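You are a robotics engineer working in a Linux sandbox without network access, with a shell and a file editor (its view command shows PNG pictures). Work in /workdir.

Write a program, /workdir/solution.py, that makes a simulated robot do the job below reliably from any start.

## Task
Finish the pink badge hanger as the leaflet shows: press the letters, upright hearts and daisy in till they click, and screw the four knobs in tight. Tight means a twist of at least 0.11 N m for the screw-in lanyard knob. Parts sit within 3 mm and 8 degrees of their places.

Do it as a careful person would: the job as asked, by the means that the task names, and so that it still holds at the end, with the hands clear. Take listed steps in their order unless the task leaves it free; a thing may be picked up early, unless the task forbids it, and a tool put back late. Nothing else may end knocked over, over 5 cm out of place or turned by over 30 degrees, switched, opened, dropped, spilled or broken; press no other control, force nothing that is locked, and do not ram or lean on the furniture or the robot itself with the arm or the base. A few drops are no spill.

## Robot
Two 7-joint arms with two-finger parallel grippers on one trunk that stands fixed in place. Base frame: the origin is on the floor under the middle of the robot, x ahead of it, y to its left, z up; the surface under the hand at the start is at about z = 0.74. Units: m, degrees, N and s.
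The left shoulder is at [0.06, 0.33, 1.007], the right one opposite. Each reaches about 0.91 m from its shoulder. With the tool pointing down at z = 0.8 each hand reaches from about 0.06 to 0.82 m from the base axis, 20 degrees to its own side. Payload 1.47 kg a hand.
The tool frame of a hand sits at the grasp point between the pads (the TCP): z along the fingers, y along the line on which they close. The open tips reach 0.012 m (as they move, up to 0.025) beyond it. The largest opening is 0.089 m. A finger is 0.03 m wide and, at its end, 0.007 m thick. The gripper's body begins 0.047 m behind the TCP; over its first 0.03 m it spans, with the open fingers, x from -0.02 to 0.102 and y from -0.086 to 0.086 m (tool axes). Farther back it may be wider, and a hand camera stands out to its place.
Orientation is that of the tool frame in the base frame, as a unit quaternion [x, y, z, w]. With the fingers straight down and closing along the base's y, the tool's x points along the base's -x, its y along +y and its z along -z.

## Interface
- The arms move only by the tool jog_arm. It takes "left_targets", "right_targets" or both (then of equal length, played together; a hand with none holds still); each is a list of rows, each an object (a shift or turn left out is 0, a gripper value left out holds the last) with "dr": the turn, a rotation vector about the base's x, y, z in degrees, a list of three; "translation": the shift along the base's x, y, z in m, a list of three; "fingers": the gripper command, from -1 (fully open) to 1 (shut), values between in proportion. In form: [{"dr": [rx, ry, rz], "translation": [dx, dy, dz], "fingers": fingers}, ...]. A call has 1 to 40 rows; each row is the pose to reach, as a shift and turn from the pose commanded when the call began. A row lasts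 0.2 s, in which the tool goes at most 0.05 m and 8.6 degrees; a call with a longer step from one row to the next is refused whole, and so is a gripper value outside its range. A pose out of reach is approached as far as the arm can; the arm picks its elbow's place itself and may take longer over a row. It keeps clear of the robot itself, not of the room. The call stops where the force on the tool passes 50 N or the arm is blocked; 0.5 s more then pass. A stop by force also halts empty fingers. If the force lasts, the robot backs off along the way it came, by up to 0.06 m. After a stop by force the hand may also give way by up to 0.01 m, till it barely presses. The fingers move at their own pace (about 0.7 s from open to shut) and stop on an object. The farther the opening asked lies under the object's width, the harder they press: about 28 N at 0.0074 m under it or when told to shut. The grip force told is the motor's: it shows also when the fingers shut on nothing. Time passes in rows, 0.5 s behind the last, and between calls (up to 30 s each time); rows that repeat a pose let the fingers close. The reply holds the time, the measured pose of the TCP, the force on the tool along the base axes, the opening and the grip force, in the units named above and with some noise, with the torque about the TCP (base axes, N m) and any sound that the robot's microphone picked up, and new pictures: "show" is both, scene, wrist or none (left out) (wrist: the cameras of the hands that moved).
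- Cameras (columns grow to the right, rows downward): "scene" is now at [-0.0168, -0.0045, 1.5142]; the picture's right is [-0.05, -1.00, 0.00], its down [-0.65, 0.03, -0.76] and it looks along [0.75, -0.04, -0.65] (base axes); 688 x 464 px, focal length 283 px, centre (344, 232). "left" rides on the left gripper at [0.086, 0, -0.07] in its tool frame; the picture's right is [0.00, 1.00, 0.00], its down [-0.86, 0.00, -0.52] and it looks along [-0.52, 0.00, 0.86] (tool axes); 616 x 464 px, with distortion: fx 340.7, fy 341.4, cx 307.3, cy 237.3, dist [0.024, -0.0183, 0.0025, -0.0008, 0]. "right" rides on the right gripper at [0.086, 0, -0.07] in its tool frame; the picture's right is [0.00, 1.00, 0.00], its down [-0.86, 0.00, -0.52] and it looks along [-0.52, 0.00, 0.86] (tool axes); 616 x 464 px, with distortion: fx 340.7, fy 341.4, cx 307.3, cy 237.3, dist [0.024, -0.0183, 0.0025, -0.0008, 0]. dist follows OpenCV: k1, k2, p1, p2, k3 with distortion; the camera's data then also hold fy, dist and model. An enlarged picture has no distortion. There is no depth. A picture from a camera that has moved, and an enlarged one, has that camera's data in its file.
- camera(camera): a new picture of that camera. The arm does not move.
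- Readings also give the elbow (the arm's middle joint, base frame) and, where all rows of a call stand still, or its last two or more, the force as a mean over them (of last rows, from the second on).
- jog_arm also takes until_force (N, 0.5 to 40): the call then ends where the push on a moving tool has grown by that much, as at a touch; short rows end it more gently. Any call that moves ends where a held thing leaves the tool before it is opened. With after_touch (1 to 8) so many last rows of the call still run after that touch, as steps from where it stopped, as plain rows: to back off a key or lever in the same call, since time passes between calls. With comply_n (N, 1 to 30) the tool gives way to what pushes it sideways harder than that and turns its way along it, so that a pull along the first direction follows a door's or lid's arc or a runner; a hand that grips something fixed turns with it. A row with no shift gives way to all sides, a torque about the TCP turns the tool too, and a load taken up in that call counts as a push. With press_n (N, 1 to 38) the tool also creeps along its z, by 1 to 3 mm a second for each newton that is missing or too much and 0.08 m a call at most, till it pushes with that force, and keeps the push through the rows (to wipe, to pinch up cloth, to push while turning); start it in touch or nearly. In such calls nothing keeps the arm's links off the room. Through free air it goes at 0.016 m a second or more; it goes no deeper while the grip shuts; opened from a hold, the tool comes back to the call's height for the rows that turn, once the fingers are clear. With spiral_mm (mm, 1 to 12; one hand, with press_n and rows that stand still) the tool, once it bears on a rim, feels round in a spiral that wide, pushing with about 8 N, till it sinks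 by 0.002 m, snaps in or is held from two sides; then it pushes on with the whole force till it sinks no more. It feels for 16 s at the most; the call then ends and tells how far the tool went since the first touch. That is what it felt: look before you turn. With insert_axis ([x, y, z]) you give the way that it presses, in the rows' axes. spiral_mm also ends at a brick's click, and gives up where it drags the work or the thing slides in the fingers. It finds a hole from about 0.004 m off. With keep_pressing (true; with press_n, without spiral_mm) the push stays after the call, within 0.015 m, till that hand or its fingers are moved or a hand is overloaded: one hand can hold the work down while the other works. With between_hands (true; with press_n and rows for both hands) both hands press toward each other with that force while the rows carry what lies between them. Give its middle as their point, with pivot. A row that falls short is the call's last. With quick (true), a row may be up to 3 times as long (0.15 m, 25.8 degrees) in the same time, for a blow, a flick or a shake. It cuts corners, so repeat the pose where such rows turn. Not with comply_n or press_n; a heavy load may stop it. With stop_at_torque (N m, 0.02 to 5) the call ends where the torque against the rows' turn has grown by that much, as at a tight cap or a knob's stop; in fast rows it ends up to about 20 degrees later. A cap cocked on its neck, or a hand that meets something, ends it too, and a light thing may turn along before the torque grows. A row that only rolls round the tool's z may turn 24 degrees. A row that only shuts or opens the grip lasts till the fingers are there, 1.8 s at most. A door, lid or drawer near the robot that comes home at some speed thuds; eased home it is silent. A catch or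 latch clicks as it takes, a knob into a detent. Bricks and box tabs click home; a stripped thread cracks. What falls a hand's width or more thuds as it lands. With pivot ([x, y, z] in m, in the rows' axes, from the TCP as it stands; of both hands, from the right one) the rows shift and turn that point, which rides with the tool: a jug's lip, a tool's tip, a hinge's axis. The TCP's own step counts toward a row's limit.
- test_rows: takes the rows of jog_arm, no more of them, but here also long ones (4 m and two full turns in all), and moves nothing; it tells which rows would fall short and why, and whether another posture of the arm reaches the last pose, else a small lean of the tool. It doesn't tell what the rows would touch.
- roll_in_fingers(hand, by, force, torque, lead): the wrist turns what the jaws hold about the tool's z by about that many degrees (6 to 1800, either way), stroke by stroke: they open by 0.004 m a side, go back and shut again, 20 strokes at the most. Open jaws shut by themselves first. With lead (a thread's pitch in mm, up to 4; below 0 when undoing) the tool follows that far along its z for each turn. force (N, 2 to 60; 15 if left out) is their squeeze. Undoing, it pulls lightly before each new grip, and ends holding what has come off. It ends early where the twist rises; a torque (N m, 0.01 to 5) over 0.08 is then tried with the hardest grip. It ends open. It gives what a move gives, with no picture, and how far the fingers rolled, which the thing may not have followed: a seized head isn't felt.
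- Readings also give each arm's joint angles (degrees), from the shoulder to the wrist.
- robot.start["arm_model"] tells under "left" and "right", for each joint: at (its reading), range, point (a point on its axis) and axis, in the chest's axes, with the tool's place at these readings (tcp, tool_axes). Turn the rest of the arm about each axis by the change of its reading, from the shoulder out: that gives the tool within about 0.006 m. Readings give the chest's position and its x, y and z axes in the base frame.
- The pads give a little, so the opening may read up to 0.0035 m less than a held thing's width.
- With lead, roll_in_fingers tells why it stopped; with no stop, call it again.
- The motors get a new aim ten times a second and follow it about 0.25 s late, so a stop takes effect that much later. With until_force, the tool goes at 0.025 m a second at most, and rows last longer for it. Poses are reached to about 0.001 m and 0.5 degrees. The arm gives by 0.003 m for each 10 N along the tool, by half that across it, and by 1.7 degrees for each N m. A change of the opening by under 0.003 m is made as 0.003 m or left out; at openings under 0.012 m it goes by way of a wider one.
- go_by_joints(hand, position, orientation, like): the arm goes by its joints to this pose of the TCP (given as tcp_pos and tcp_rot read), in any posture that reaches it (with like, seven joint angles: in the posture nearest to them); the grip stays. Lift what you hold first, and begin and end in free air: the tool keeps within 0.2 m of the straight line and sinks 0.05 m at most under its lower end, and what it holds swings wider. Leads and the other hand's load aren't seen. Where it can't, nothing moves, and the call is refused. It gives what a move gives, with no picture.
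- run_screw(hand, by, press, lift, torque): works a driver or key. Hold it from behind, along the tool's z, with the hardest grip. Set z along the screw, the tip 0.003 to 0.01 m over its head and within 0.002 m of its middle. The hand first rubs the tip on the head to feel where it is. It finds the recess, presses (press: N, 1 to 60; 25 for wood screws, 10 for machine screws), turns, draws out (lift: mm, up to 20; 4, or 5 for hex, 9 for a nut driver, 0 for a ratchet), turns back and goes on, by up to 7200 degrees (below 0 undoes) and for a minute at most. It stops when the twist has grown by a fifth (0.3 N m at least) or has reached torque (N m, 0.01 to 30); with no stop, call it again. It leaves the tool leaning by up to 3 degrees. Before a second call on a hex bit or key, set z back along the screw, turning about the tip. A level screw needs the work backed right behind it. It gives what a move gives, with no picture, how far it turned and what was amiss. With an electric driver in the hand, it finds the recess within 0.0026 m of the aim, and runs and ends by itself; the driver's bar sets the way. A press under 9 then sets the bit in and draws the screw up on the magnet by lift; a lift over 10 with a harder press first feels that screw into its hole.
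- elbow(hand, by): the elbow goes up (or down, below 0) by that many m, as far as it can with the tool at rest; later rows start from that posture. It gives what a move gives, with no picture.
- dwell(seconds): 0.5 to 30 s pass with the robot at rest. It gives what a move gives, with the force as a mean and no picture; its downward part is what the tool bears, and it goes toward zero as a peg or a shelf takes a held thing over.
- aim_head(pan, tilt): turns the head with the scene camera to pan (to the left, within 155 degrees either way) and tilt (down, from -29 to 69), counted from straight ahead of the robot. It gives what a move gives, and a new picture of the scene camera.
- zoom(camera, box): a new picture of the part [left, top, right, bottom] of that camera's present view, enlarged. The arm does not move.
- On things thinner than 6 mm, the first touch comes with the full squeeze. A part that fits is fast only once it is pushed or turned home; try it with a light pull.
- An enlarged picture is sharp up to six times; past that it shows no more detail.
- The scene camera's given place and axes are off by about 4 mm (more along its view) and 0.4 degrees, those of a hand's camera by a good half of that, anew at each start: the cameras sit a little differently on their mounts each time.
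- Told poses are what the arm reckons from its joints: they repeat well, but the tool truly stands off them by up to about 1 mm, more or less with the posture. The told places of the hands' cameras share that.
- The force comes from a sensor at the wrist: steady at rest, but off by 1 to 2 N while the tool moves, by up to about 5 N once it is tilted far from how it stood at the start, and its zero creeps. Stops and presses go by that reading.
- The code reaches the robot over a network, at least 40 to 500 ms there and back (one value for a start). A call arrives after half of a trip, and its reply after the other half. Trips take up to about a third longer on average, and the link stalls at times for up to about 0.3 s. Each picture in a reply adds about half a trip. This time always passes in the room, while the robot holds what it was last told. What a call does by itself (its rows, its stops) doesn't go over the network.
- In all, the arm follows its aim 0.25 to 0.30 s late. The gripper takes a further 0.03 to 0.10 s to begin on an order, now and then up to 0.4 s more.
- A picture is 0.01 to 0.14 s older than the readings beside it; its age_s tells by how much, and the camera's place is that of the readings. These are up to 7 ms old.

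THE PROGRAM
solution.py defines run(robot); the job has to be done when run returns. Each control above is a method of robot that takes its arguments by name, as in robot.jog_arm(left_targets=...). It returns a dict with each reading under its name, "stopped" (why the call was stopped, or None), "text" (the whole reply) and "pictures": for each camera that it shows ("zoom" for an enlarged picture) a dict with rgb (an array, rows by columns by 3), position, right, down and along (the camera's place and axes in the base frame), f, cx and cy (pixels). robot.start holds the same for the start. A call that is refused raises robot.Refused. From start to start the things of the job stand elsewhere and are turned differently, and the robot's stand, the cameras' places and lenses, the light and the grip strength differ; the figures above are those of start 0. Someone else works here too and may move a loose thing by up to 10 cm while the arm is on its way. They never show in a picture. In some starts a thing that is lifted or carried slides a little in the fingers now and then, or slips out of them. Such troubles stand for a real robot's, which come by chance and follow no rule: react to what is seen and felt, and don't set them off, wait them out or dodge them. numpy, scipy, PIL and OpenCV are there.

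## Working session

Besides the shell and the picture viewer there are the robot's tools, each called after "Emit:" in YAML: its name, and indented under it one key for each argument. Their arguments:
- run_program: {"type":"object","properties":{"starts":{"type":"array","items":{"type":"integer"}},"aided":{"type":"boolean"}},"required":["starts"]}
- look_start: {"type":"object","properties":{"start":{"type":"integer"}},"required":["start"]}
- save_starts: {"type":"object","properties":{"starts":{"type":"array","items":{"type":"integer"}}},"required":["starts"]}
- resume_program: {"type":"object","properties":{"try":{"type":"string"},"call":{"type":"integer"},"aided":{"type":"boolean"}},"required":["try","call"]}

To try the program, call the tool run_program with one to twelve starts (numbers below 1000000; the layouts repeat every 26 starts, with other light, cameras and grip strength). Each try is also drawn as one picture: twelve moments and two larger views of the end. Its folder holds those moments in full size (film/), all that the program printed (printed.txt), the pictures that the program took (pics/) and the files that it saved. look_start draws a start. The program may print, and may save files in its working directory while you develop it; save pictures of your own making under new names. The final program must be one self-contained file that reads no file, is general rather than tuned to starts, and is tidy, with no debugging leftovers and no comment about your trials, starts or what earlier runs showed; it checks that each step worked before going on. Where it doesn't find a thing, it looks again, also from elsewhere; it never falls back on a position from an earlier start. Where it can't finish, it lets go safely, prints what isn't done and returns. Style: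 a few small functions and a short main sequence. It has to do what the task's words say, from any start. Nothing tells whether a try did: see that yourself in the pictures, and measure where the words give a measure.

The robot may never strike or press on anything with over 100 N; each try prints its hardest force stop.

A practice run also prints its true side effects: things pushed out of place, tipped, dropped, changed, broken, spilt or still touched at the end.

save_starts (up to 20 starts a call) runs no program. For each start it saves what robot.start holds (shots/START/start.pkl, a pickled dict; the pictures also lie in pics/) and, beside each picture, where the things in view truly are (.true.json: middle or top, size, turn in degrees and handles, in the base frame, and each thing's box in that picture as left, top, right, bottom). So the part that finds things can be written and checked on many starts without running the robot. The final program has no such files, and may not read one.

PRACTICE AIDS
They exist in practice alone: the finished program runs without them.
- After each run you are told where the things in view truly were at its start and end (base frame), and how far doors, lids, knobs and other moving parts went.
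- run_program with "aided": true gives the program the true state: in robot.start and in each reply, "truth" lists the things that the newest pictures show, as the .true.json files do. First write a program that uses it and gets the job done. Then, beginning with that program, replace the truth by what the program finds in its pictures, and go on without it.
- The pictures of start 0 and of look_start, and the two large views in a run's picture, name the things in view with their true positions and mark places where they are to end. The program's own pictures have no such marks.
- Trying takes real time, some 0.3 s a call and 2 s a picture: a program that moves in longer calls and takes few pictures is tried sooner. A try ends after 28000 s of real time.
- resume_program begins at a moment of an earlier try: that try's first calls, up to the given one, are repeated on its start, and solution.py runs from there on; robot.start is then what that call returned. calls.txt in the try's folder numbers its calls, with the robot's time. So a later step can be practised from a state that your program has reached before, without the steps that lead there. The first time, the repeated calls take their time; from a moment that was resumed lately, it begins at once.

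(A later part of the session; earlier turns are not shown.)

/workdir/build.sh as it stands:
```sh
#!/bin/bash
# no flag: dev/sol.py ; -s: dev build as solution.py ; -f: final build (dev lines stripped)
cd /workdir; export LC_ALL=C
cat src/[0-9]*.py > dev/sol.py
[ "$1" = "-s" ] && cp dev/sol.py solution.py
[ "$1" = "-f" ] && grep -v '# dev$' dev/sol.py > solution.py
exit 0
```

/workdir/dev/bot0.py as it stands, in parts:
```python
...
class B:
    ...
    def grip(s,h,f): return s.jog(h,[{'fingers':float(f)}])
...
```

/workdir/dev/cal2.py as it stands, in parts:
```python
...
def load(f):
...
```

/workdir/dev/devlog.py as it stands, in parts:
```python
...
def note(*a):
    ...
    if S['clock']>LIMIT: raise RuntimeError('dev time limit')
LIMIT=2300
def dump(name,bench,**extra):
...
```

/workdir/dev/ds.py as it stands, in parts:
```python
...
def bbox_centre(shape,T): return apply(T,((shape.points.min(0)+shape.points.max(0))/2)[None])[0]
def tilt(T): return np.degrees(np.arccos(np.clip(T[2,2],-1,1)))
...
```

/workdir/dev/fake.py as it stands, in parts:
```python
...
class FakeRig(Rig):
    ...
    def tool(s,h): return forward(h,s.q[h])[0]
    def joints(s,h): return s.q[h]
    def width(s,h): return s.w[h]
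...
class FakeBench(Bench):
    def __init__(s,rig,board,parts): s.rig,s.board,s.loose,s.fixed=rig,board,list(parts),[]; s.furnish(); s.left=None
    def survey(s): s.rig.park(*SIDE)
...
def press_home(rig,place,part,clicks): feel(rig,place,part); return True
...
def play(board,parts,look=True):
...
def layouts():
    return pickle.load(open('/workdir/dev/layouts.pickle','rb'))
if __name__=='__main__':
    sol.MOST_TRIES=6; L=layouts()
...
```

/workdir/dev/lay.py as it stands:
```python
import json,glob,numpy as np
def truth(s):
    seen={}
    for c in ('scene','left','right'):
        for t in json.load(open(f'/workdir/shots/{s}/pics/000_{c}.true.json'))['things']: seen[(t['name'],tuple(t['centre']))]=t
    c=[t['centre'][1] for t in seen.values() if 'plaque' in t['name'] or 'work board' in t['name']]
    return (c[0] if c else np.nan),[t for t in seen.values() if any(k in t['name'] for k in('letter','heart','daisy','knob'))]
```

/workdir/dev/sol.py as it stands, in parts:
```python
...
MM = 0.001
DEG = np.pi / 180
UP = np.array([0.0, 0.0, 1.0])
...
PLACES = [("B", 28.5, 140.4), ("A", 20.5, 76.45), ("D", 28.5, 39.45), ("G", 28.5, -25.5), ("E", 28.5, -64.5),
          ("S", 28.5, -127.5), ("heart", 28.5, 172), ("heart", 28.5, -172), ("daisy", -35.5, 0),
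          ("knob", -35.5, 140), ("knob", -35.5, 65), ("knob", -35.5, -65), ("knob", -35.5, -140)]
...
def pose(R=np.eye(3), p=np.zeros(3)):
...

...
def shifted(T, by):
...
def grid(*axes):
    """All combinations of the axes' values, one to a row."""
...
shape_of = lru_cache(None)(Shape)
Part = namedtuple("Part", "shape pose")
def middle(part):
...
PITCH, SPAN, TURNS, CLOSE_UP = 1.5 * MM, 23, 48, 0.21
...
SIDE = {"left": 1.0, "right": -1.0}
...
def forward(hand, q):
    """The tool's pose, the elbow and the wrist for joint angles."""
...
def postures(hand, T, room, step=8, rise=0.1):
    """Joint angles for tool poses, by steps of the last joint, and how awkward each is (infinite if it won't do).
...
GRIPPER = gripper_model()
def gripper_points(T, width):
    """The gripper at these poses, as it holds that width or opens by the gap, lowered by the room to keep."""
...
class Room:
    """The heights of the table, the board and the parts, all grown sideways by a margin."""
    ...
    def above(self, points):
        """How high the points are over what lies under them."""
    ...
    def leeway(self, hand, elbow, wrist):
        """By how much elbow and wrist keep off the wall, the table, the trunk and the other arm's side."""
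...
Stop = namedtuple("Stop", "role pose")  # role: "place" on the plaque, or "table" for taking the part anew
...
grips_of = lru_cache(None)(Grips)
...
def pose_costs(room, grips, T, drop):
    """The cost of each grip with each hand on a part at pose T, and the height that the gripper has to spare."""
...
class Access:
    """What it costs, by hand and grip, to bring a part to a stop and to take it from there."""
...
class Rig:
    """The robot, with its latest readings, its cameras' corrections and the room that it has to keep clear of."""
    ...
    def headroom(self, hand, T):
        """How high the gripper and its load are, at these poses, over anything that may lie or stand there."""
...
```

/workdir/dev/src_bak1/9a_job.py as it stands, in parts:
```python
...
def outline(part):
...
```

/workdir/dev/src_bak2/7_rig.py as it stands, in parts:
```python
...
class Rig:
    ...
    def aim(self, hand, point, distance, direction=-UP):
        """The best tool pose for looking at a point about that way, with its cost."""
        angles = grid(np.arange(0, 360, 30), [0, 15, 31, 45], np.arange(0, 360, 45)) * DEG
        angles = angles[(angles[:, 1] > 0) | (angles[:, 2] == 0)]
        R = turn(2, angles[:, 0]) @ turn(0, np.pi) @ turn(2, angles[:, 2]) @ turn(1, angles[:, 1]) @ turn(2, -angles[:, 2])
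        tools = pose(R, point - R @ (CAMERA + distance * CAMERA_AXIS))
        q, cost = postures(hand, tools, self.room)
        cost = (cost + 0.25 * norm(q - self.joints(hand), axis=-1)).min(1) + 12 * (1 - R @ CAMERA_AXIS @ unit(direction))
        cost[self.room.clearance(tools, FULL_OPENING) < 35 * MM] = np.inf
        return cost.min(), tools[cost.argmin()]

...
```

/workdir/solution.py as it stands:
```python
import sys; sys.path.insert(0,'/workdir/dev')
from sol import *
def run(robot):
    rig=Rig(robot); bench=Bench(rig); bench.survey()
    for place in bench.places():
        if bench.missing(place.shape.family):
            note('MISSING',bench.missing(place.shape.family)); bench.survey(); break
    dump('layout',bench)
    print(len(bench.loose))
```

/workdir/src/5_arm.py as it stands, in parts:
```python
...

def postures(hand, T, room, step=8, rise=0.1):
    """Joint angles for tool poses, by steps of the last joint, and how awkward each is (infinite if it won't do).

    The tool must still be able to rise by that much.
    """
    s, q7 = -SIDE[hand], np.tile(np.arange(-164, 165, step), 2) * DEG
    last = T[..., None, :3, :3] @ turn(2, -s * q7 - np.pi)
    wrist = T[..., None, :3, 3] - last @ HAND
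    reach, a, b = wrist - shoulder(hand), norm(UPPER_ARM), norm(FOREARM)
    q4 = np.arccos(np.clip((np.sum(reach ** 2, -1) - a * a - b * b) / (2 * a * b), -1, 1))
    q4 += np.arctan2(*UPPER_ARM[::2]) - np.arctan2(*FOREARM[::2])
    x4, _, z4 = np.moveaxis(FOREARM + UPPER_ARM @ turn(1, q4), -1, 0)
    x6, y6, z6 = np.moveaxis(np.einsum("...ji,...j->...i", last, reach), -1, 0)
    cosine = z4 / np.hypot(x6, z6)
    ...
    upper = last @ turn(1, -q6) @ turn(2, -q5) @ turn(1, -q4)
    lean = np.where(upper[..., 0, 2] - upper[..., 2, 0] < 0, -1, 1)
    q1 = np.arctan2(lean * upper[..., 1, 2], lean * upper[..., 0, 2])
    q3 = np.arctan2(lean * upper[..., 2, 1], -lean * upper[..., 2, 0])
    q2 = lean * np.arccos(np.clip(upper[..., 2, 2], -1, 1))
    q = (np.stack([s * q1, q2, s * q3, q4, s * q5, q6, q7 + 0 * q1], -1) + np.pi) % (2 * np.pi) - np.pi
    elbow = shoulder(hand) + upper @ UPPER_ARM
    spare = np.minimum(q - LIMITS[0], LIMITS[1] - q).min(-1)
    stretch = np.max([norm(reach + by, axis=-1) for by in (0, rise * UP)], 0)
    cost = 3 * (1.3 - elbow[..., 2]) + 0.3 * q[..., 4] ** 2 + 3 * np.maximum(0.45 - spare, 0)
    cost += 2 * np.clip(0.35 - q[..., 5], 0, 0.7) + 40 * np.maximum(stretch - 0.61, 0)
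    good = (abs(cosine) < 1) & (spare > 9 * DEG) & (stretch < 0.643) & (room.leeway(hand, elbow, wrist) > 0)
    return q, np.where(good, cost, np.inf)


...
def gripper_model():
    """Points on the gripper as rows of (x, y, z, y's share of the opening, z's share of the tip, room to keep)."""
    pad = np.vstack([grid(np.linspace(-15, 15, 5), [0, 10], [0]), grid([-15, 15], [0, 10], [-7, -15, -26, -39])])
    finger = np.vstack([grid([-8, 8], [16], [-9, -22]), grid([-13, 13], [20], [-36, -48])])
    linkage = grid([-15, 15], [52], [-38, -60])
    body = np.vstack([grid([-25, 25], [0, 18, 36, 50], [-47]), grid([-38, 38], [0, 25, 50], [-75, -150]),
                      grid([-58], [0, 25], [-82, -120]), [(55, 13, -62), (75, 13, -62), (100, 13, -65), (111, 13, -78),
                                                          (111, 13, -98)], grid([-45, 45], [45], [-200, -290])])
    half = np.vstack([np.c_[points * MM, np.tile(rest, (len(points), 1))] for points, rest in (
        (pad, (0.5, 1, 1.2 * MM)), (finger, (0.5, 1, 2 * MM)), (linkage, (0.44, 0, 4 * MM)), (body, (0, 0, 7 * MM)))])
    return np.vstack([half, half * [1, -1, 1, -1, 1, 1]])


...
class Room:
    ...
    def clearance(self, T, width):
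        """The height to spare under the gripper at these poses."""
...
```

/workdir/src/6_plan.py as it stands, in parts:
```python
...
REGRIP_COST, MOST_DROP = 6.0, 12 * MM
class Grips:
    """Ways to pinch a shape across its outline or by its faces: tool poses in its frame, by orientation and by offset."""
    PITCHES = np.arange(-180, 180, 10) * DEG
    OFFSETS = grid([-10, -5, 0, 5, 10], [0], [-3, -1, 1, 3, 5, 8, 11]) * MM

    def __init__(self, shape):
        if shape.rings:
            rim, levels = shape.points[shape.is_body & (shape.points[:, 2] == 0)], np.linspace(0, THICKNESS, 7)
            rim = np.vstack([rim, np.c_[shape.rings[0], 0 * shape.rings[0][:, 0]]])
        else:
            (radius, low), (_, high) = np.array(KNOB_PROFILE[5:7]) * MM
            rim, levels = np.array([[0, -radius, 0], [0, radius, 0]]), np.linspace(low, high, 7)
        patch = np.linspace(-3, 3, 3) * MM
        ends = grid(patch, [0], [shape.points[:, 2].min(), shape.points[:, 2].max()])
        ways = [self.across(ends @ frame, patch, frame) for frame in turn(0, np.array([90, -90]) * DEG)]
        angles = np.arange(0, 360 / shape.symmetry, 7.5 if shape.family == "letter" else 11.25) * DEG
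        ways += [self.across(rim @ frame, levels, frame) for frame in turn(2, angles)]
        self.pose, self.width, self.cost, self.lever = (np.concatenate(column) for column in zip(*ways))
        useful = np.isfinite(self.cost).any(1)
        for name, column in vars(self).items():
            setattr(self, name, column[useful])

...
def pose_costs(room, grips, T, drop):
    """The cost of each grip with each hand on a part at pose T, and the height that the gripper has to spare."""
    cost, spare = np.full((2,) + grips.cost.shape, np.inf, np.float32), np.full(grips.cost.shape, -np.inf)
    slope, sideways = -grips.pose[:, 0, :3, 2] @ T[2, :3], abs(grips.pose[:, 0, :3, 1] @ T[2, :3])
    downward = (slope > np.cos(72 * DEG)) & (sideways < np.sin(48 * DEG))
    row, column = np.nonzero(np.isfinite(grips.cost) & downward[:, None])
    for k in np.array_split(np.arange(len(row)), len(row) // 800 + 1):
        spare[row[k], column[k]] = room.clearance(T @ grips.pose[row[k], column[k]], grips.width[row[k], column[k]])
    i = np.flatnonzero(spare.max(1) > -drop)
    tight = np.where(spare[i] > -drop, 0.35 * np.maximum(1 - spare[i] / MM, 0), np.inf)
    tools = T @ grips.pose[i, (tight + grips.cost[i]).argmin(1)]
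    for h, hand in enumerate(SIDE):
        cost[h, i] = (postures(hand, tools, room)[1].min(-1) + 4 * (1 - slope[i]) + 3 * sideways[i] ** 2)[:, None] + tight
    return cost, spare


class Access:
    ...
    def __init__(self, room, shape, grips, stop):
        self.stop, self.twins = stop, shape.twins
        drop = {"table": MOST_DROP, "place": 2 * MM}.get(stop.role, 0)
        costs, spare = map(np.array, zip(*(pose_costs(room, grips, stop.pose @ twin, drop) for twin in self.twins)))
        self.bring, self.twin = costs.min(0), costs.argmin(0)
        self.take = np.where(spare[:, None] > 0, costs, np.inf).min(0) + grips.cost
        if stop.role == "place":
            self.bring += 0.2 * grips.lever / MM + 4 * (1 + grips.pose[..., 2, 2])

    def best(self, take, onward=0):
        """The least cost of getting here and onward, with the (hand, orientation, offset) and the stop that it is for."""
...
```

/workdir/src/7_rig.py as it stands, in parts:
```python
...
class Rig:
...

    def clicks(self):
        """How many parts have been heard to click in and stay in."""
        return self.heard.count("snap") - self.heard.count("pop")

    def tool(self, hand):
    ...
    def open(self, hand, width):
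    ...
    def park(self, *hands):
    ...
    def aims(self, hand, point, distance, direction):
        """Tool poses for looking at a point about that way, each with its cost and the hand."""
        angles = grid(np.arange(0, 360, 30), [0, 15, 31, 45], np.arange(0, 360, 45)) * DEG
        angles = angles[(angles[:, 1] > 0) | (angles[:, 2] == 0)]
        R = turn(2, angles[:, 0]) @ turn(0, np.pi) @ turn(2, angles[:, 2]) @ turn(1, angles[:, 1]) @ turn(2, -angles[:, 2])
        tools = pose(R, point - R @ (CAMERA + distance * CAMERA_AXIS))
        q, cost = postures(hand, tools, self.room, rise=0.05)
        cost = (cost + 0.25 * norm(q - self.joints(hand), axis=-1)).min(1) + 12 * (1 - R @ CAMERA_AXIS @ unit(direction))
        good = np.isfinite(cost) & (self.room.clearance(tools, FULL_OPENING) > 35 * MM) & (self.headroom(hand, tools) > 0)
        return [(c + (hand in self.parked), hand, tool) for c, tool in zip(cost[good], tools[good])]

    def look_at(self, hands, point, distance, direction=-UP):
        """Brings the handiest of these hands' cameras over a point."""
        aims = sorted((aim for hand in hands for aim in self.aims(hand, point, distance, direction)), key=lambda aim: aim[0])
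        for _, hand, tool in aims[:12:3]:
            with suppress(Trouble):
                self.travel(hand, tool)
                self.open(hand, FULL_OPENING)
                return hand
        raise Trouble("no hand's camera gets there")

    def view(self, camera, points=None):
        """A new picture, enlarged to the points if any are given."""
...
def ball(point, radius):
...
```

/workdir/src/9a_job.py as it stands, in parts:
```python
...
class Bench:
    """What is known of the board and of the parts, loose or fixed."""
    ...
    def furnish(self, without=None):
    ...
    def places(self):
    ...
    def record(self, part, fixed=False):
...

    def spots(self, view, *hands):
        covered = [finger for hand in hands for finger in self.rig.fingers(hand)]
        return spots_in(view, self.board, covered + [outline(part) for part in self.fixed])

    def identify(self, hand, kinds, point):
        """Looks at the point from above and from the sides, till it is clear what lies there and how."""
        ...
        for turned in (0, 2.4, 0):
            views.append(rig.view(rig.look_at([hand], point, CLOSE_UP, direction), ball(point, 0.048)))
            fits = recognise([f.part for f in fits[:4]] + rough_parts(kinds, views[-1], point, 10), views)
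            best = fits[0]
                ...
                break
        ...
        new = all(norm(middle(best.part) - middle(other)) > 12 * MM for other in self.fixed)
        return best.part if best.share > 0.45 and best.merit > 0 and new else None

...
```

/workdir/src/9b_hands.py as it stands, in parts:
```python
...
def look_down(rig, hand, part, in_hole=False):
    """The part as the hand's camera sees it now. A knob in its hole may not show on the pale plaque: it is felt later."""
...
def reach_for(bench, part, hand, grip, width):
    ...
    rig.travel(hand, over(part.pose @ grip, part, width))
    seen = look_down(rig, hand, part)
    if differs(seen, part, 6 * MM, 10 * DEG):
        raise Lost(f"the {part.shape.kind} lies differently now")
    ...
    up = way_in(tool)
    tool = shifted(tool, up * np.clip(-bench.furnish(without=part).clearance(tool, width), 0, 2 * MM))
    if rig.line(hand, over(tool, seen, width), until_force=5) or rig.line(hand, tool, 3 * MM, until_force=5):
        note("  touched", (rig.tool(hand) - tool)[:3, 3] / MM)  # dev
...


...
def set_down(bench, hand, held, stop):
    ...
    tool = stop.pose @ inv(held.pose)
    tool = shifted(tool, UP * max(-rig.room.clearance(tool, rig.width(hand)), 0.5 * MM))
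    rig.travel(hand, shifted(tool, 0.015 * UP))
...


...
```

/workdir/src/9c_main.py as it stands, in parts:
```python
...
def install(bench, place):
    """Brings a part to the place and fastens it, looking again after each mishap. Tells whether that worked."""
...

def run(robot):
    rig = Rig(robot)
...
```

```bash
cd /workdir/dev; cat /tmp/a.txt | tail -3; cat > why2.py <<'EOF'
from fake import *
def scene(s,keep):
    board,P=layouts()[s]; parts=[Part(shape_of(k),T) for k,T in P]
    order=[k for k,_,_ in PLACES]; fixed=[Part(shape_of(kind), board @ pose(p=np.array([x, y, 0]) * MM)) for kind, x, y in PLACES[:order.index(keep)]]
    return board,[p for p in parts if order.index(p.shape.kind)>=order.index(keep)],fixed
def explain(board,part,others):
    room=Room(board,others); g=grips_of(part.shape); out=[]
    for tw in part.shape.twins:
        T=part.pose@tw; cost,spare=pose_costs(room,g,T,0.02)
        for i in range(len(spare)):
            if np.isfinite(spare[i]).any():
                j=spare[i].argmax(); out.append((spare[i,j],g.cost[i,j],g.width[i,j],cost[:,i,j],T@g.pose[i,j]))
    out.sort(key=lambda o:-o[0])
    for w in (0,1):
      for sp,c,wd,pc,T in [o for o in out if np.isfinite(o[3]).any() and (o[2]>0.04)==w][:4]:
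        pts=gripper_points(T,wd); k=room.above(pts).argmin()
        print('   spare %.1f cost %.1f w %.0f'%(sp*1000,c,wd*1000),pc,'z',T[:3,2].round(2),'x',T[:3,0].round(2),'limit',(GRIPPER[k,:3]*1000).round(),(pts[k]*1000).round())
if __name__=='__main__':
    s,kind=int(sys.argv[1]),sys.argv[2]; board,parts,fixed=scene(s,kind)
    for p in parts:
        if p.shape.kind==kind:
            room=Room(board,[q for q in parts if q is not p]+fixed)
            if np.isfinite(Access(room,p.shape,grips_of(p.shape),Stop('source',p.pose)).take).any(): continue
            print(s,kind,(middle(p)*1000).round(),'c',board[1,3].round(3),'axis',p.pose[:3,2].round(2)); explain(board,p,[q for q in parts if q is not p]+fixed)
EOF
for a in "1 knob" "10 knob" "19 knob" "20 knob" "7 heart" "14 heart" "22 heart"; do python why2.py $a; done
```

```text
10 parts 13 failed ['heart', 'knob', 'knob', 'knob'] moves 11 calls 432 short 0 18s {'the right arm has no free way': 1, 'no grip will do for the knob': 18}
11 parts 13 failed [] moves 18 calls 546 short 0 27s {}
12 parts 13 failed ['knob', 'knob', 'knob', 'knob'] moves 10 calls 404 short 0 15s {'no grip will do for the knob': 23}
10 knob [ 728. -260.  757.] c -0.225 axis [0.11 0.99 0.11]
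   spare -3.9 cost 8.8 w 25 [  inf 5.206] z [-0.11  0.74 -0.66] x [0.24 0.67 0.7 ] limit [-15.  -0.   0.] [ 716. -249.  757.]
   spare -4.3 cost 7.6 w 25 [  inf 5.808] z [-0.07  0.84 -0.53] x [0.25 0.53 0.81] limit [-15.  -0.   0.] [ 716. -248.  756.]
   spare -4.4 cost 8.8 w 25 [  inf 5.387] z [-0.11  0.74 -0.66] x [-0.24 -0.67 -0.7 ] limit [100. -13. -65.] [ 731. -374.  745.]
   spare -4.5 cost 8.9 w 25 [  inf 2.417] z [ 0.02  0.11 -0.99] x [-0.11 -0.99 -0.11] limit [15. 10.  0.] [ 707. -249.  756.]
   spare -6.7 cost 2.6 w 52 [  inf 5.295] z [ 0.65  0.01 -0.76] x [ 0.75 -0.16  0.64] limit [-15.  10. -15.] [ 716. -299.  754.]
   spare -6.7 cost 2.7 w 52 [  inf 5.295] z [ 0.65  0.01 -0.76] x [ 0.75 -0.16  0.64] limit [-15.  10. -15.] [ 716. -299.  754.]
   spare -6.7 cost 2.6 w 52 [  inf 5.295] z [ 0.65  0.01 -0.76] x [ 0.75 -0.16  0.64] limit [-15.  10. -15.] [ 716. -299.  754.]
   spare -6.7 cost 2.7 w 52 [  inf 5.295] z [ 0.65  0.01 -0.76] x [ 0.75 -0.16  0.64] limit [-15.  10. -15.] [ 716. -299.  754.]
10 knob [ 738. -185.  758.] c -0.225 axis [ 0.35 -0.93  0.12]
   spare -0.8 cost 8.8 w 25 [  inf 3.105] z [-0.1   0.55 -0.83] x [-0.38  0.75  0.54] limit [  0. -10.   0.] [ 718. -197.  760.]
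   spare -2.4 cost 6.0 w 25 [  inf 2.787] z [-0.03  0.41 -0.91] x [-0.39  0.84  0.38] limit [-15. -10.   0.] [ 729. -221.  747.]
   spare -2.4 cost 6.0 w 25 [  inf 2.768] z [-0.03  0.41 -0.91] x [ 0.39 -0.84 -0.38] limit [15. 10.  0.] [ 729. -221.  747.]
   spare -3.0 cost 4.8 w 25 [  inf 2.112] z [ 0.23 -0.23 -0.95] x [-0.32  0.9  -0.29] limit [ 15. -10.  -7.] [ 719. -199.  758.]
   spare -6.7 cost 2.6 w 52 [  inf 4.969] z [ 0.61  0.12 -0.79] x [0.71 0.35 0.61] limit [-15. -10.   0.] [ 725. -148.  742.]
   spare -6.7 cost 2.6 w 52 [  inf 4.969] z [ 0.61  0.12 -0.79] x [0.71 0.35 0.61] limit [-15. -10.   0.] [ 725. -148.  742.]
   spare -6.7 cost 2.6 w 52 [  inf 4.969] z [ 0.61  0.12 -0.79] x [0.71 0.35 0.61] limit [-15. -10.   0.] [ 725. -148.  742.]
   spare -6.7 cost 2.6 w 52 [  inf 4.969] z [ 0.61  0.12 -0.79] x [0.71 0.35 0.61] limit [-15. -10.   0.] [ 725. -148.  742.]
19 knob [ 664. -141.  760.] c -0.025 axis [0.38 0.92 0.11]
   spare -0.6 cost 4.8 w 25 [  inf 1.446] z [ 0.33  0.17 -0.93] x [0.33 0.9  0.28] limit [-15. -10.  -7.] [ 646. -126.  757.]
   spare -0.6 cost 4.8 w 25 [  inf 1.451] z [ 0.33  0.17 -0.93] x [-0.33 -0.9  -0.28] limit [15. 10. -7.] [ 646. -126.  757.]
   spare -1.6 cost 6.6 w 25 [4.576   inf] z [-0.19 -0.79 -0.58] x [-0.42 -0.46  0.78] limit [-8. 10.  0.] [ 648. -122.  756.]
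   spare -1.6 cost 4.0 w 25 [2.998 1.507] z [ 0.27  0.01 -0.96] x [0.38 0.92 0.11] limit [-15. -10.  -7.] [ 647. -125.  756.]
   spare -1.9 cost 5.0 w 52 [  inf 1.469] z [-0.05  0.14 -0.99] x [-0.92  0.37  0.1 ] limit [ 15. -10.   0.] [ 645. -177.  756.]
   spare -1.9 cost 5.0 w 52 [  inf 1.471] z [-0.05  0.14 -0.99] x [ 0.92 -0.37 -0.1 ] limit [-15.  10.   0.] [ 645. -177.  756.]
   spare -1.9 cost 8.4 w 52 [  inf 1.471] z [-0.05  0.14 -0.99] x [-0.92  0.37  0.1 ] limit [ 15. -10.   0.] [ 645. -177.  756.]
   spare -1.9 cost 8.4 w 52 [  inf 1.474] z [-0.05  0.14 -0.99] x [ 0.92 -0.37 -0.1 ] limit [-15.  10.   0.] [ 645. -177.  756.]
19 knob [660.  61. 761.] c -0.025 axis [0.26 0.96 0.11]
   spare -0.2 cost 7.6 w 25 [  inf 3.006] z [ 0.17  0.82 -0.55] x [0.2  0.52 0.83] limit [-8. 10.  0.] [686.  69. 761.]
   spare -0.4 cost 6.8 w 25 [2.579 1.436] z [ 0.05  0.45 -0.89] x [0.26 0.86 0.44] limit [ 0. 10.  0.] [686.  72. 761.]
   spare -0.4 cost 6.8 w 25 [2.565 1.43 ] z [ 0.05  0.45 -0.89] x [-0.26 -0.86 -0.44] limit [  0. -10.   0.] [686.  72. 761.]
   spare -0.6 cost 8.8 w 25 [  inf 2.408] z [ 0.13  0.71 -0.69] x [0.23 0.65 0.72] limit [-8. 10.  0.] [686.  70. 761.]
   spare -1.0 cost 4.9 w 52 [2.517   inf] z [-0.05  0.13 -0.99] x [-0.96  0.25  0.08] limit [ 15. -10.   0.] [645.  23. 757.]
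   spare -1.0 cost 4.9 w 52 [1.96  inf] z [-0.05  0.13 -0.99] x [ 0.96 -0.25 -0.08] limit [-15.  10.   0.] [645.  23. 757.]
   spare -1.0 cost 4.9 w 52 [2.517   inf] z [-0.05  0.13 -0.99] x [-0.96  0.25  0.08] limit [ 15. -10.   0.] [645.  23. 757.]
   spare -1.0 cost 4.9 w 52 [2.17  inf] z [-0.05  0.13 -0.99] x [ 0.96 -0.25 -0.08] limit [-15.  10.   0.] [645.  23. 757.]
20 knob [ 731. -125.  760.] c -0.225 axis [0.24 0.97 0.11]
   spare -1.2 cost 7.6 w 25 [  inf 3.377] z [ 0.1   0.83 -0.55] x [0.25 0.51 0.82] limit [-15. -10.   0.] [ 711. -109.  759.]
   spare -2.2 cost 5.5 w 25 [  inf 3.106] z [ 0.05  0.73 -0.68] x [0.26 0.65 0.71] limit [-15. -10.   0.] [ 711. -108.  758.]
   spare -3.0 cost 5.2 w 25 [  inf 3.081] z [-0.04  0.46 -0.89] x [0.27 0.86 0.44] limit [-15.  -0.   0.] [ 720. -112.  758.]
   spare -3.0 cost 5.2 w 25 [  inf 3.097] z [-0.04  0.46 -0.89] x [-0.27 -0.86 -0.44] limit [15.  0.  0.] [ 720. -112.  758.]
   spare -4.4 cost 4.8 w 52 [  inf 3.669] z [-0.04  0.12 -0.99] x [-0.97  0.23  0.07] limit [  8. -10.   0.] [ 714. -162.  756.]
   spare -4.4 cost 7.2 w 52 [  inf 3.656] z [-0.04  0.12 -0.99] x [-0.97  0.23  0.07] limit [  8. -10.   0.] [ 714. -162.  756.]
   spare -4.4 cost 4.8 w 52 [  inf 3.669] z [-0.04  0.12 -0.99] x [-0.97  0.23  0.07] limit [  8. -10.   0.] [ 714. -162.  756.]
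   spare -4.4 cost 7.2 w 52 [  inf 3.656] z [-0.04  0.12 -0.99] x [-0.97  0.23  0.07] limit [  8. -10.   0.] [ 714. -162.  756.]
7 heart [597. 187. 750.] c -0.225 axis [-0.52  0.39  0.76]
   spare -1.8 cost 7.4 w 26 [2.407   inf] z [ 0.02 -0.47 -0.88] x [1.   0.04 0.  ] limit [-15. -10.   0.] [594. 212. 739.]
   spare -1.8 cost 7.4 w 26 [2.619   inf] z [ 0.02 -0.47 -0.88] x [-1.   -0.04 -0.  ] limit [15. 10.  0.] [594. 212. 739.]
   spare -2.6 cost 6.2 w 26 [2.754   inf] z [-0.15 -0.47 -0.87] x [ 0.99 -0.04 -0.15] limit [ 15. -10.   0.] [604. 212. 738.]
   spare -2.6 cost 6.2 w 26 [3.068   inf] z [-0.15 -0.47 -0.87] x [-0.99  0.04  0.15] limit [-15.  10.   0.] [604. 212. 738.]
14 heart [ 515. -490.  753.] c -0.075 axis [ 0.58 -0.28  0.76]
   spare -0.2 cost 7.9 w 26 [  inf 3.878] z [-0.71  0.2  -0.67] x [-0.67 -0.47  0.57] limit [-15. -10.   0.] [ 524. -512.  740.]
   spare -0.2 cost 7.9 w 26 [  inf 3.866] z [-0.71  0.2  -0.67] x [ 0.67  0.47 -0.57] limit [15. 10.  0.] [ 524. -512.  740.]
   spare -1.2 cost 6.2 w 27 [  inf 3.025] z [-0.59 -0.07 -0.81] x [ 0.09 -1.    0.02] limit [-15. -10.   0.] [ 536. -478.  739.]
   spare -1.2 cost 6.2 w 27 [  inf 3.019] z [-0.59 -0.07 -0.81] x [-0.09  1.   -0.02] limit [15. 10.  0.] [ 536. -478.  739.]
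22 heart [ 746. -503.  764.] c -0.126 axis [ 0.07 -0.63  0.77]
   spare -2.1 cost 6.9 w 27 [ inf 3.71] z [ 0.56  0.36 -0.75] x [-0.77  0.56 -0.31] limit [ 15. -10.   0.] [ 729. -519.  748.]
   spare -2.1 cost 6.9 w 27 [  inf 3.646] z [ 0.56  0.36 -0.75] x [ 0.77 -0.56  0.31] limit [-15.  10.   0.] [ 729. -519.  748.]
   spare -2.1 cost 6.4 w 30 [  inf 2.532] z [ 0.02 -0.18 -0.98] x [-0.11  0.98 -0.18] limit [ 15. -10.   0.] [ 721. -505.  759.]
   spare -2.1 cost 6.4 w 30 [  inf 2.546] z [ 0.02 -0.18 -0.98] x [ 0.11 -0.98  0.18] limit [-15.  10.   0.] [ 721. -505.  759.]
```

```bash
cd /workdir/dev; python - <<'EOF'
from fake import *
from lay import truth
L=layouts(); E=[]
for s in sorted(L):
    b,P=L[s]; c,T=truth(s); room=Room(b,[]); row=[]
    for k,M in P:
        p=Part(shape_of(k),M); t=min(T,key=lambda t:norm(bbox_centre(*p)-t['centre'])); e=(bbox_centre(*p)-t['centre'])*1000
        if norm(e)<6:
            E.append(e)
            if k=='knob': row.append('%.0f,%.0f: true z %.0f err %.1f tilt %d/%d'%(t['centre'][0]*1000,(t['centre'][1]-c)*1000,t['centre'][2]*1000,e[2],t['tilt'],tilt(M)))
    print(s,row)
E=np.array(E); print(np.percentile(E,[0,2,10,50,90,98,100],axis=0))
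EOF
```

```text
0 ['681,188: true z 760 err -0.7 tilt 83/82', '720,-239: true z 760 err -0.5 tilt 83/83', '466,-329: true z 760 err -0.5 tilt 83/83', '766,35: true z 755 err 0.1 tilt 65/64']
1 ['734,236: true z 760 err -0.1 tilt 83/83', '402,101: true z 751 err 0.3 tilt 83/83', '753,-352: true z 760 err -0.5 tilt 83/82', '756,-37: true z 756 err -0.7 tilt 99/98']
2 ['688,153: true z 760 err 0.9 tilt 83/84', '731,48: true z 760 err 0.9 tilt 83/83', '708,-227: true z 760 err 1.0 tilt 83/82', '372,80: true z 751 err 0.8 tilt 83/82']
3 ['748,187: true z 760 err 0.5 tilt 83/83', '704,151: true z 760 err -0.2 tilt 83/83', '756,100: true z 756 err -0.2 tilt 99/98', '742,37: true z 760 err 0.3 tilt 83/83']
4 ['684,217: true z 760 err -1.6 tilt 83/84', '672,-42: true z 760 err -1.2 tilt 84/84', '770,-284: true z 755 err 1.3 tilt 65/64', '665,112: true z 760 err 0.7 tilt 83/83']
5 ['442,83: true z 756 err -0.8 tilt 98/98', '743,22: true z 760 err -0.2 tilt 83/82', '681,-236: true z 760 err -1.1 tilt 83/82', '744,169: true z 760 err 1.1 tilt 83/83']
6 ['708,nan: true z 760 err -1.6 tilt 83/83', '725,nan: true z 760 err -2.9 tilt 83/82', '431,nan: true z 755 err -2.0 tilt 65/65', '748,nan: true z 760 err 1.6 tilt 83/82']
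7 ['431,281: true z 755 err -0.2 tilt 65/64', '668,-34: true z 760 err 0.3 tilt 83/83', '356,-133: true z 751 err 0.3 tilt 83/82', '367,138: true z 751 err 0.3 tilt 83/83']
8 ['728,199: true z 760 err 0.3 tilt 83/83', '746,69: true z 760 err 0.0 tilt 83/83', '416,-92: true z 751 err 0.7 tilt 83/83', '472,-281: true z 760 err 0.1 tilt 83/83']
9 ['676,233: true z 760 err 0.1 tilt 83/82', '659,-32: true z 760 err -1.4 tilt 84/84', '700,-231: true z 760 err -1.1 tilt 83/83', '341,50: true z 751 err -0.3 tilt 83/82']
10 ['765,273: true z 756 err -1.5 tilt 99/97', '728,-39: true z 760 err -3.0 tilt 83/83', '737,45: true z 760 err -2.7 tilt 83/82', '662,206: true z 760 err -0.7 tilt 83/83']
11 ['665,150: true z 761 err 0.5 tilt 89/88', '739,-180: true z 760 err 0.1 tilt 83/82', '702,-155: true z 760 err -0.1 tilt 83/83', '745,61: true z 760 err 0.6 tilt 83/82']
12 ['751,407: true z 755 err 1.3 tilt 65/65', '671,127: true z 760 err 0.8 tilt 83/83', '735,108: true z 760 err -1.5 tilt 83/83', '662,77: true z 760 err -1.8 tilt 83/83']
13 ['675,165: true z 760 err 1.5 tilt 83/83', '397,-29: true z 751 err -1.0 tilt 83/83', '675,-176: true z 760 err -0.2 tilt 83/83', '740,-143: true z 760 err -0.1 tilt 83/82']
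14 ['766,116: true z 755 err 0.7 tilt 65/64', '721,-187: true z 760 err 0.1 tilt 83/82', '443,1: true z 756 err 0.3 tilt 98/98', '747,-395: true z 756 err -0.2 tilt 98/99']
15 ['433,103: true z 755 err 0.5 tilt 66/65', '743,24: true z 760 err -0.5 tilt 83/83', '702,-220: true z 760 err -0.3 tilt 83/82', '739,351: true z 760 err -0.4 tilt 83/83']
16 ['666,89: true z 760 err -0.9 tilt 83/82', '672,-4: true z 760 err -1.3 tilt 83/83', '733,-166: true z 760 err -0.4 tilt 83/83', '812,-322: true z 751 err 0.7 tilt 83/83']
17 ['718,138: true z 760 err -2.2 tilt 83/83', '670,-93: true z 760 err -0.7 tilt 83/83', '464,-273: true z 760 err 1.0 tilt 83/82', '730,-124: true z 760 err 0.8 tilt 83/82']
18 ['555,517: true z 751 err 0.1 tilt 83/83', '743,19: true z 761 err -1.0 tilt 89/89', '425,-83: true z 751 err 0.6 tilt 84/84', '688,-180: true z 760 err -0.2 tilt 83/82']
19 ['448,-59: true z 760 err 0.8 tilt 83/83', '662,-120: true z 760 err -0.1 tilt 83/83', '660,82: true z 760 err 0.8 tilt 83/83', '756,-272: true z 756 err 0.5 tilt 98/98']
20 ['730,-171: true z 760 err -0.1 tilt 83/83', '659,-18: true z 760 err 0.0 tilt 83/83', '674,155: true z 760 err -0.8 tilt 83/83', '730,96: true z 760 err -0.3 tilt 83/83']
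21 ['750,141: true z 760 err -0.0 tilt 83/83', '456,154: true z 760 err -0.3 tilt 83/83', '663,30: true z 760 err -0.4 tilt 83/83', '742,-162: true z 760 err 1.9 tilt 83/83']
22 ['754,-4: true z 758 err -1.3 tilt 93/93', '729,-93: true z 760 err -2.7 tilt 83/82', '676,-216: true z 760 err 0.4 tilt 83/83', '375,175: true z 751 err 0.3 tilt 83/83']
25 ['706,234: true z 760 err 0.8 tilt 83/84', '765,10: true z 755 err -1.0 tilt 65/66', '743,-125: true z 760 err -0.8 tilt 83/82', '367,-285: true z 751 err -0.8 tilt 83/82']
[[-2.455 -2.26  -3.378]
 [-1.735 -1.715 -2.746]
 [-0.991 -1.098 -1.229]
 [ 0.081 -0.024 -0.011]
 [ 1.011  0.982  0.965]
 [ 1.656  1.572  1.579]
 [ 2.864  2.939  2.117]]
```

```bash
cd /workdir/dev; cat > why3.py <<'EOF'
from fake import *
import fake
def swing(self,hand,T):
    try: return Rig.swing(self,hand,T)
    except Trouble as e:
        if 'free way' in str(e):
            now=self.joints(hand); print('NOWAY',hand,'from',self.tool(hand)[:3,3].round(3),(now/DEG).round(),'to',T[:3,3].round(3),T[:3,2].round(2),T[:3,0].round(2),'load',len(self.load[hand]))
            for height in (0.015,0.07):
                lack=np.clip(height-self.headroom(hand,T),0,0.25); above=shifted(T,lack*UP)
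                (q,_),(high,low)=postures(hand,np.array([above,T]),self.room,1,0)
                print('  h',height,'lack %.3f'%lack,'n high',np.isfinite(high).sum(),'n low',np.isfinite(low).sum(),'headroom there %.3f'%self.headroom(hand,above))
                cost=high+np.minimum(low,10)+0.4*norm(q-now,axis=1)
                for goal in q[np.argsort(cost)[:np.isfinite(cost).sum():4][:15]][::5]:
                    tools,elbow,wrist=forward(hand,np.linspace(now,goal,40)[3:]); hr=self.headroom(hand,tools); lw=self.room.leeway(hand,elbow,wrist)
                    print('     ',(goal/DEG).round(),'headroom %.3f at %d'%(hr.min(),hr.argmin()),tools[hr.argmin(),:3,3].round(2),'leeway %.3f'%lw.min())
            raise SystemExit
        raise
FakeRig.swing=swing
sol.MOST_TRIES=6
for s in map(int,sys.argv[1:]):
    board,parts=layouts()[s]
    import contextlib; fake.contextlib=type('c',(),{'redirect_stdout':lambda *a:contextlib.nullcontext()})
    try: play(board,[Part(shape_of(k),T) for k,T in parts])
    except SystemExit: pass
EOF
python why3.py 6 25 10
```

```text
NOWAY left from [0.33  0.43  1.014] [ -8. -39.  -9. 142.  -6.  76.  76.] to [0.782 0.164 0.812] [ 0.02 -0.5  -0.87] [ 0.71 -0.6   0.36] load 0
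  h 0.015 lack 0.068 n high 0 n low 10 headroom there 0.015
  h 0.07 lack 0.123 n high 0 n low 10 headroom there 0.070
NOWAY left from [0.33  0.43  1.013] [-14. -38.  -5. 142.  -3.  76.  73.] to [0.783 0.192 0.811] [ 0.03 -0.56 -0.83] [ 0.75 -0.53  0.39] load 0
  h 0.015 lack 0.071 n high 0 n low 30 headroom there 0.015
  h 0.07 lack 0.126 n high 0 n low 30 headroom there 0.070
NOWAY right from [ 0.545 -0.656  1.021] [ -46.   26.   11.   74.    5.   84. -116.] to [0.328 0.007 0.792] [ 0.58 -0.57 -0.58] [ 0.41  0.82 -0.41] load 202
  h 0.015 lack 0.086 n high 0 n low 6 headroom there 0.015
  h 0.07 lack 0.141 n high 0 n low 6 headroom there 0.070
```

```bash
cd /workdir; python - <<'EOF'
def sub(p,*pairs):
    s=open(p).read()
    for a,b in pairs:
        assert s.count(a)==1,(p,a,s.count(a))
        s=s.replace(a,b)
    open(p,'w').write(s)
open('dev/ed.py','w').write('''def sub(p,*pairs):
    p='/workdir/src/'+p; s=open(p).read()
    for a,b in pairs:
        assert s.count(a)==1,(p,a,s.count(a))
        s=s.replace(a,b)
    open(p,'w').write(s)
''')
sub('src/5_arm.py',
('''def postures(hand, T, room, step=8, rise=0.1):
    """Joint angles for tool poses, by steps of the last joint, and how awkward each is (infinite if it won't do).

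    The tool must still be able to rise by that much.
    """
''','''def postures(hand, T, room, step=6, reserve=1):
    """Joint angles for tool poses, by steps of the last joint, and how awkward each is (infinite if it won't do).

    The reserve keeps farther from all limits, so that a planned pose can still be corrected.
    """
'''),
('''    stretch = np.max([norm(reach + by, axis=-1) for by in (0, rise * UP)], 0)
''','''    stretch, leeway = norm(reach, axis=-1), room.leeway(hand, elbow, wrist)
'''),
('''    good = (abs(cosine) < 1) & (spare > 9 * DEG) & (stretch < 0.643) & (room.leeway(hand, elbow, wrist) > 0)
    return q, np.where(good, cost, np.inf)
''','''    good = (spare > (6 + 6 * reserve) * DEG) & (stretch < 0.646 - 0.005 * reserve) & (leeway > 0.02 * reserve - 0.012)
    return q, np.where(good & (abs(cosine) < 1), cost, np.inf)


def reach_cost(hand, T, room):
    """How awkward it is to be at these tool poses and to rise from them."""
    return postures(hand, np.array([T, shifted(T, 0.11 * UP)]), room)[1].min(-1).mean(0)
'''),
('(pad, (0.5, 1, 1.2 * MM))','(pad, (0.5, 1, 0))'),
)
sub('src/6_plan.py',
('[-3, -1, 1, 3, 5, 8, 11]','[-3, -1.5, 0, 1.5, 3, 5, 8, 11]'),
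('''            rim, levels = np.array([[0, -radius, 0], [0, radius, 0]]), np.linspace(low, high, 7)
''','''            rim, levels = grid([-2.5 * MM, 0, 2.5 * MM], [-radius, radius], [0]), np.linspace(low, high, 7)
'''),
('0.35 * np.maximum(1 - spare[i] / MM, 0)','0.4 * np.maximum(2.5 - spare[i] / MM, 0)'),
('(postures(hand, tools, room)[1].min(-1) + 4','(reach_cost(hand, tools, room) + 4'),
('''drop = {"table": MOST_DROP, "place": 2 * MM}.get(stop.role, 0)''','''drop = MOST_DROP if stop.role == "table" else 0.8 * MM'''),
('np.where(spare[:, None] > 0, costs','np.where(spare[:, None] > -0.8 * MM, costs'),
)
sub('src/7_rig.py',('self.room, rise=0.05)','self.room)'))
sub('src/9b_hands.py',
('''    tool = shifted(tool, up * np.clip(-bench.furnish(without=part).clearance(tool, width), 0, 2 * MM))
''','''    bench.furnish(without=part)
'''),
('max(-rig.room.clearance(tool, rig.width(hand)), 0.5 * MM))','max(1.2 * MM - rig.room.clearance(tool, rig.width(hand)), 0.5 * MM))'),
('''    seen = look_down(rig, hand, part)
    if differs''','''    seen = bench.grounded(look_down(rig, hand, part))
    if differs'''),
)
sub('src/9a_job.py',
('''    def spots(self, view''','''    def grounded(self, part):
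        """The part raised or lowered a little, so that it neither sinks into what it lies on nor floats over it."""
        heights = Room(self.board, []).above(outline(part)[:, None] + grid([-4.5, 4.5], [-4.5, 4.5], [0]) * MM)
        error = np.clip(0, heights.min(), heights.max(1).min())
        return Part(part.shape, shifted(part.pose, -error * UP)) if abs(error) < 4.5 * MM else part

    def spots(self, view'''),
('return best.part if best.share > 0.45','return self.grounded(best.part) if best.share > 0.45'),
)
EOF
./build.sh; cd dev; sed -i 's/board,list(parts),\[\]; s.furnish()/board,list(parts),[]; s.loose=[s.grounded(p) for p in parts]; s.furnish()/' fake.py
python - <<'EOF'
from fake import *
from lay import truth
L=layouts(); E=[]
for s in sorted(L):
    b,P=L[s]; c,T=truth(s); B=FakeBench(FakeRig({}),b,[])
    for k,M in P:
        p=Part(shape_of(k),M); t=min(T,key=lambda t:norm(bbox_centre(*p)-t['centre'])); e=(bbox_centre(*p)-t['centre'])*1000
        if norm(e)<6:
            e2=(bbox_centre(*B.grounded(p))-t['centre'])*1000; E.append((e[2],e2[2]))
            if abs(e2[2])>1.5: print(s,k,t['centre'],t['tilt'],tilt(M),e,e2[2],b[2,3])
E=np.array(E); print(np.percentile(E,[0,2,10,50,90,98,100],axis=0))
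EOF
```

```text
2 G [0.46, 0.229, 0.76] 0 0.5972413124888433 [-0.573 -0.378  1.125] 1.5323252970774748 0.7693
2 daisy [0.749, -0.137, 0.76] 0 4.519132283228514 [0.544 0.795 2.117] 1.5430769573406833 0.7693
2 D [0.428, -0.145, 0.752] 27 26.596593531885244 [ 0.599 -0.146  0.408] 1.7233659331464812 0.7693
4 E [0.43, 0.126, 0.753] 27 26.326269338908517 [ 0.646 -0.313 -0.297] 1.586301879084373 0.7689900000000001
4 daisy [0.669, -0.057, 0.759] 34 34.85169659858146 [0.513 0.778 0.176] 1.863811704371332 0.7689900000000001
4 knob [0.77, -0.359, 0.755] 65 64.8616676716629 [-1.262  0.774  1.303] 1.6231295421219594 0.7689900000000001
4 heart [0.686, -0.507, 0.751] 180 178.34702307110973 [-0.336  1.214  0.177] 1.6022881433909175 0.7689900000000001
7 S [0.741, -0.634, 0.754] 38 38.91186945508172 [-0.223  0.89   1.939] 1.9393237072053982 0.76857
10 S [0.567, -0.587, 0.763] 0 0.6108829572717602 [-1.131  1.034 -2.243] -2.243252378317795 0.768
12 E [0.567, 0.138, 0.763] 0 0.3440245027909873 [0.427 0.939 1.97 ] 1.9698565238757126 0.768595
19 E [0.442, 0.294, 0.753] 35 34.79724554772461 [0.366 0.1   0.487] 1.5720918257007277 0.76898
19 daisy [0.771, 0.285, 0.75] 34 34.87931383471467 [0.952 0.452 0.236] 1.9476675663522292 0.76898
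19 A [0.469, -0.32, 0.758] 16 16.604486444034077 [-1.383 -0.083  1.018] 1.583809369351541 0.76898
19 S [0.467, -0.393, 0.759] 31 30.812426669078732 [-1.854 -0.922  1.509] 2.202923822807734 0.76898
21 daisy [0.73, 0.247, 0.759] 34 34.93302098160727 [ 0.794 -0.745  0.147] 1.7581345139672244 0.76876
21 heart [0.679, -0.362, 0.758] 90 91.69071773554911 [-0.573  0.112  0.356] 1.5589534993930565 0.76876
21 S [0.529, -0.538, 0.751] 0 0.8671868078508014 [-0.839 -0.123  1.049] 1.5146050444647674 0.76876
22 D [0.483, -0.533, 0.756] 24 24.106502218018953 [-2.27  -1.399  1.882] 1.8815765235942195 0.76878
[[-3.378 -2.243]
 [-2.746 -0.388]
 [-1.229  0.053]
 [-0.011  0.704]
 [ 0.965  1.401]
 [ 1.579  1.754]
 [ 2.117  2.203]]
```

```bash
cd /workdir/dev; python - <<'EOF'
from ed import sub
sub('9a_job.py',('.above(outline(part)[:, None] + grid([-4.5, 4.5], [-4.5, 4.5], [0]) * MM)','.above(outline(part)[:, None] + grid([-4.5, 4.5], [-4.5, 4.5], [0.7]) * MM)'))
EOF
../build.sh; cat > all.sh <<'EOF'
#!/bin/bash
cd /workdir/dev; (timeout 560 python fake.py 0 2 4 6 8 10 12 14 16 18 20 22 > /tmp/a.txt 2>&1 &) ; timeout 560 python fake.py 1 3 5 7 9 11 13 15 17 19 21 25 > /tmp/b.txt 2>&1; while pgrep -f "python fake.py" >/dev/null; do sleep 2; done; cat /tmp/a.txt /tmp/b.txt | sort -n
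EOF
chmod +x all.sh; ./all.sh
```

```text
0 parts 13 failed [] moves 14 calls 436 short 0 11s {}
1 parts 13 failed [] moves 17 calls 524 short 0 30s {}
2 parts 13 failed [] moves 17 calls 511 short 0 29s {}
3 parts 13 failed [] moves 17 calls 526 short 0 27s {}
4 parts 13 failed [] moves 17 calls 520 short 0 32s {}
5 parts 13 failed [] moves 17 calls 522 short 0 27s {}
6 parts 13 failed [] moves 17 calls 483 short 0 16s {'the left arm has no free way': 2}
7 parts 13 failed [] moves 13 calls 403 short 0 7s {}
8 parts 13 failed [] moves 14 calls 439 short 0 10s {}
9 parts 12 failed [] moves 14 calls 436 short 0 18s {}
10 parts 13 failed [] moves 16 calls 488 short 0 25s {}
11 parts 13 failed [] moves 18 calls 545 short 0 39s {}
12 parts 13 failed [] moves 14 calls 422 short 0 11s {}
13 parts 13 failed [] moves 15 calls 452 short 0 27s {}
14 parts 13 failed [] moves 17 calls 508 short 1 23s {'the right arm was stopped: fell short': 1}
15 parts 12 failed [] moves 16 calls 472 short 0 32s {}
16 parts 13 failed [] moves 14 calls 438 short 0 11s {}
17 parts 13 failed [] moves 17 calls 510 short 0 32s {}
18 parts 13 failed [] moves 16 calls 496 short 0 27s {}
19 parts 13 failed [] moves 15 calls 472 short 0 18s {}
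20 parts 13 failed [] moves 17 calls 509 short 0 27s {}
21 parts 13 failed [] moves 15 calls 464 short 0 28s {}
22 parts 13 failed ['heart'] moves 14 calls 480 short 0 20s {'no grip will do for the heart': 6}
25 parts 13 failed [] moves 16 calls 486 short 0 24s {}
```

```bash
cd /workdir/dev; python - <<'EOF'
from ed import sub
sub('9a_job.py',('''            views.append(rig.view(rig.look_at([hand], point, CLOSE_UP, direction), ball(point, 0.048)))
''','''            with suppress(Trouble):
                rig.look_at([hand], point, CLOSE_UP, direction)
            views.append(rig.view(hand, ball(point, 0.048)))
'''))
sub('7_rig.py',('''    def clicks(self):
        """How many parts have been heard to click in and stay in."""
        return self.heard.count("snap") - self.heard.count("pop")
''','''    def clicks(self):
        return self.heard.count("snap")
'''))
p='/workdir/src/9c_main.py'; s=open(p).read()
s=s[:s.index('def run(robot)')]+'''def mend(bench):
    """Presses the parts anew, the latest first, as long as one has been heard to pop out. Tells whether none is out."""
    rig, pressed = bench.rig, [part for part in bench.fixed if part.shape.rings]

    def all_in():
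        return rig.clicks() - rig.heard.count("pop") >= len(pressed)

    for part in reversed(pressed):
        if not all_in():
            press_home(rig, part, part, rig.clicks() + 1)
    return all_in()


def run(robot):
    rig, undone = Rig(robot), [kind for kind, _, _ in PLACES]
    try:
        bench = Bench(rig)
        for place in bench.places():
            if install(bench, place):
                note("=== DONE", place.shape.kind)  # dev
                bench.record(place, fixed=True)
                undone.remove(place.shape.kind)
        if not mend(bench):
            undone.append("a part that has popped out")
        rig.park(*SIDE)
    except Trouble as trouble:
        print("Stopped:", trouble)
    print("Not done: " + ", ".join(undone) if undone else "All parts have clicked in and all knobs are tight.")
    note("END", undone, rig.heard, "cpu", __import__("time").process_time(), "rss", __import__("resource").getrusage(0).ru_maxrss // 1000)  # dev
'''
open(p,'w').write(s)
EOF
sed -i 's/^LIMIT=2300/LIMIT=3400/' devlog.py; ../build.sh; /usr/bin/time -v python fake.py 11 2>&1 | grep -i "parts\|maximum res" || python - <<'EOF'
import runpy,sys,resource
sys.argv=['fake.py','11']; runpy.run_path('fake.py',run_name='__main__'); print(resource.getrusage(0).ru_maxrss//1000)
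EOF
free -m
```

```text
11 parts 13 failed [] moves 18 calls 538 short 0 39s {}
196
               total        used        free      shared  buff/cache   available
Mem:            3984         374        3373          13         471        3610
Swap:              0           0           0
```

```bash
cd /workdir; ./build.sh -s
```

```text
(no output)
```

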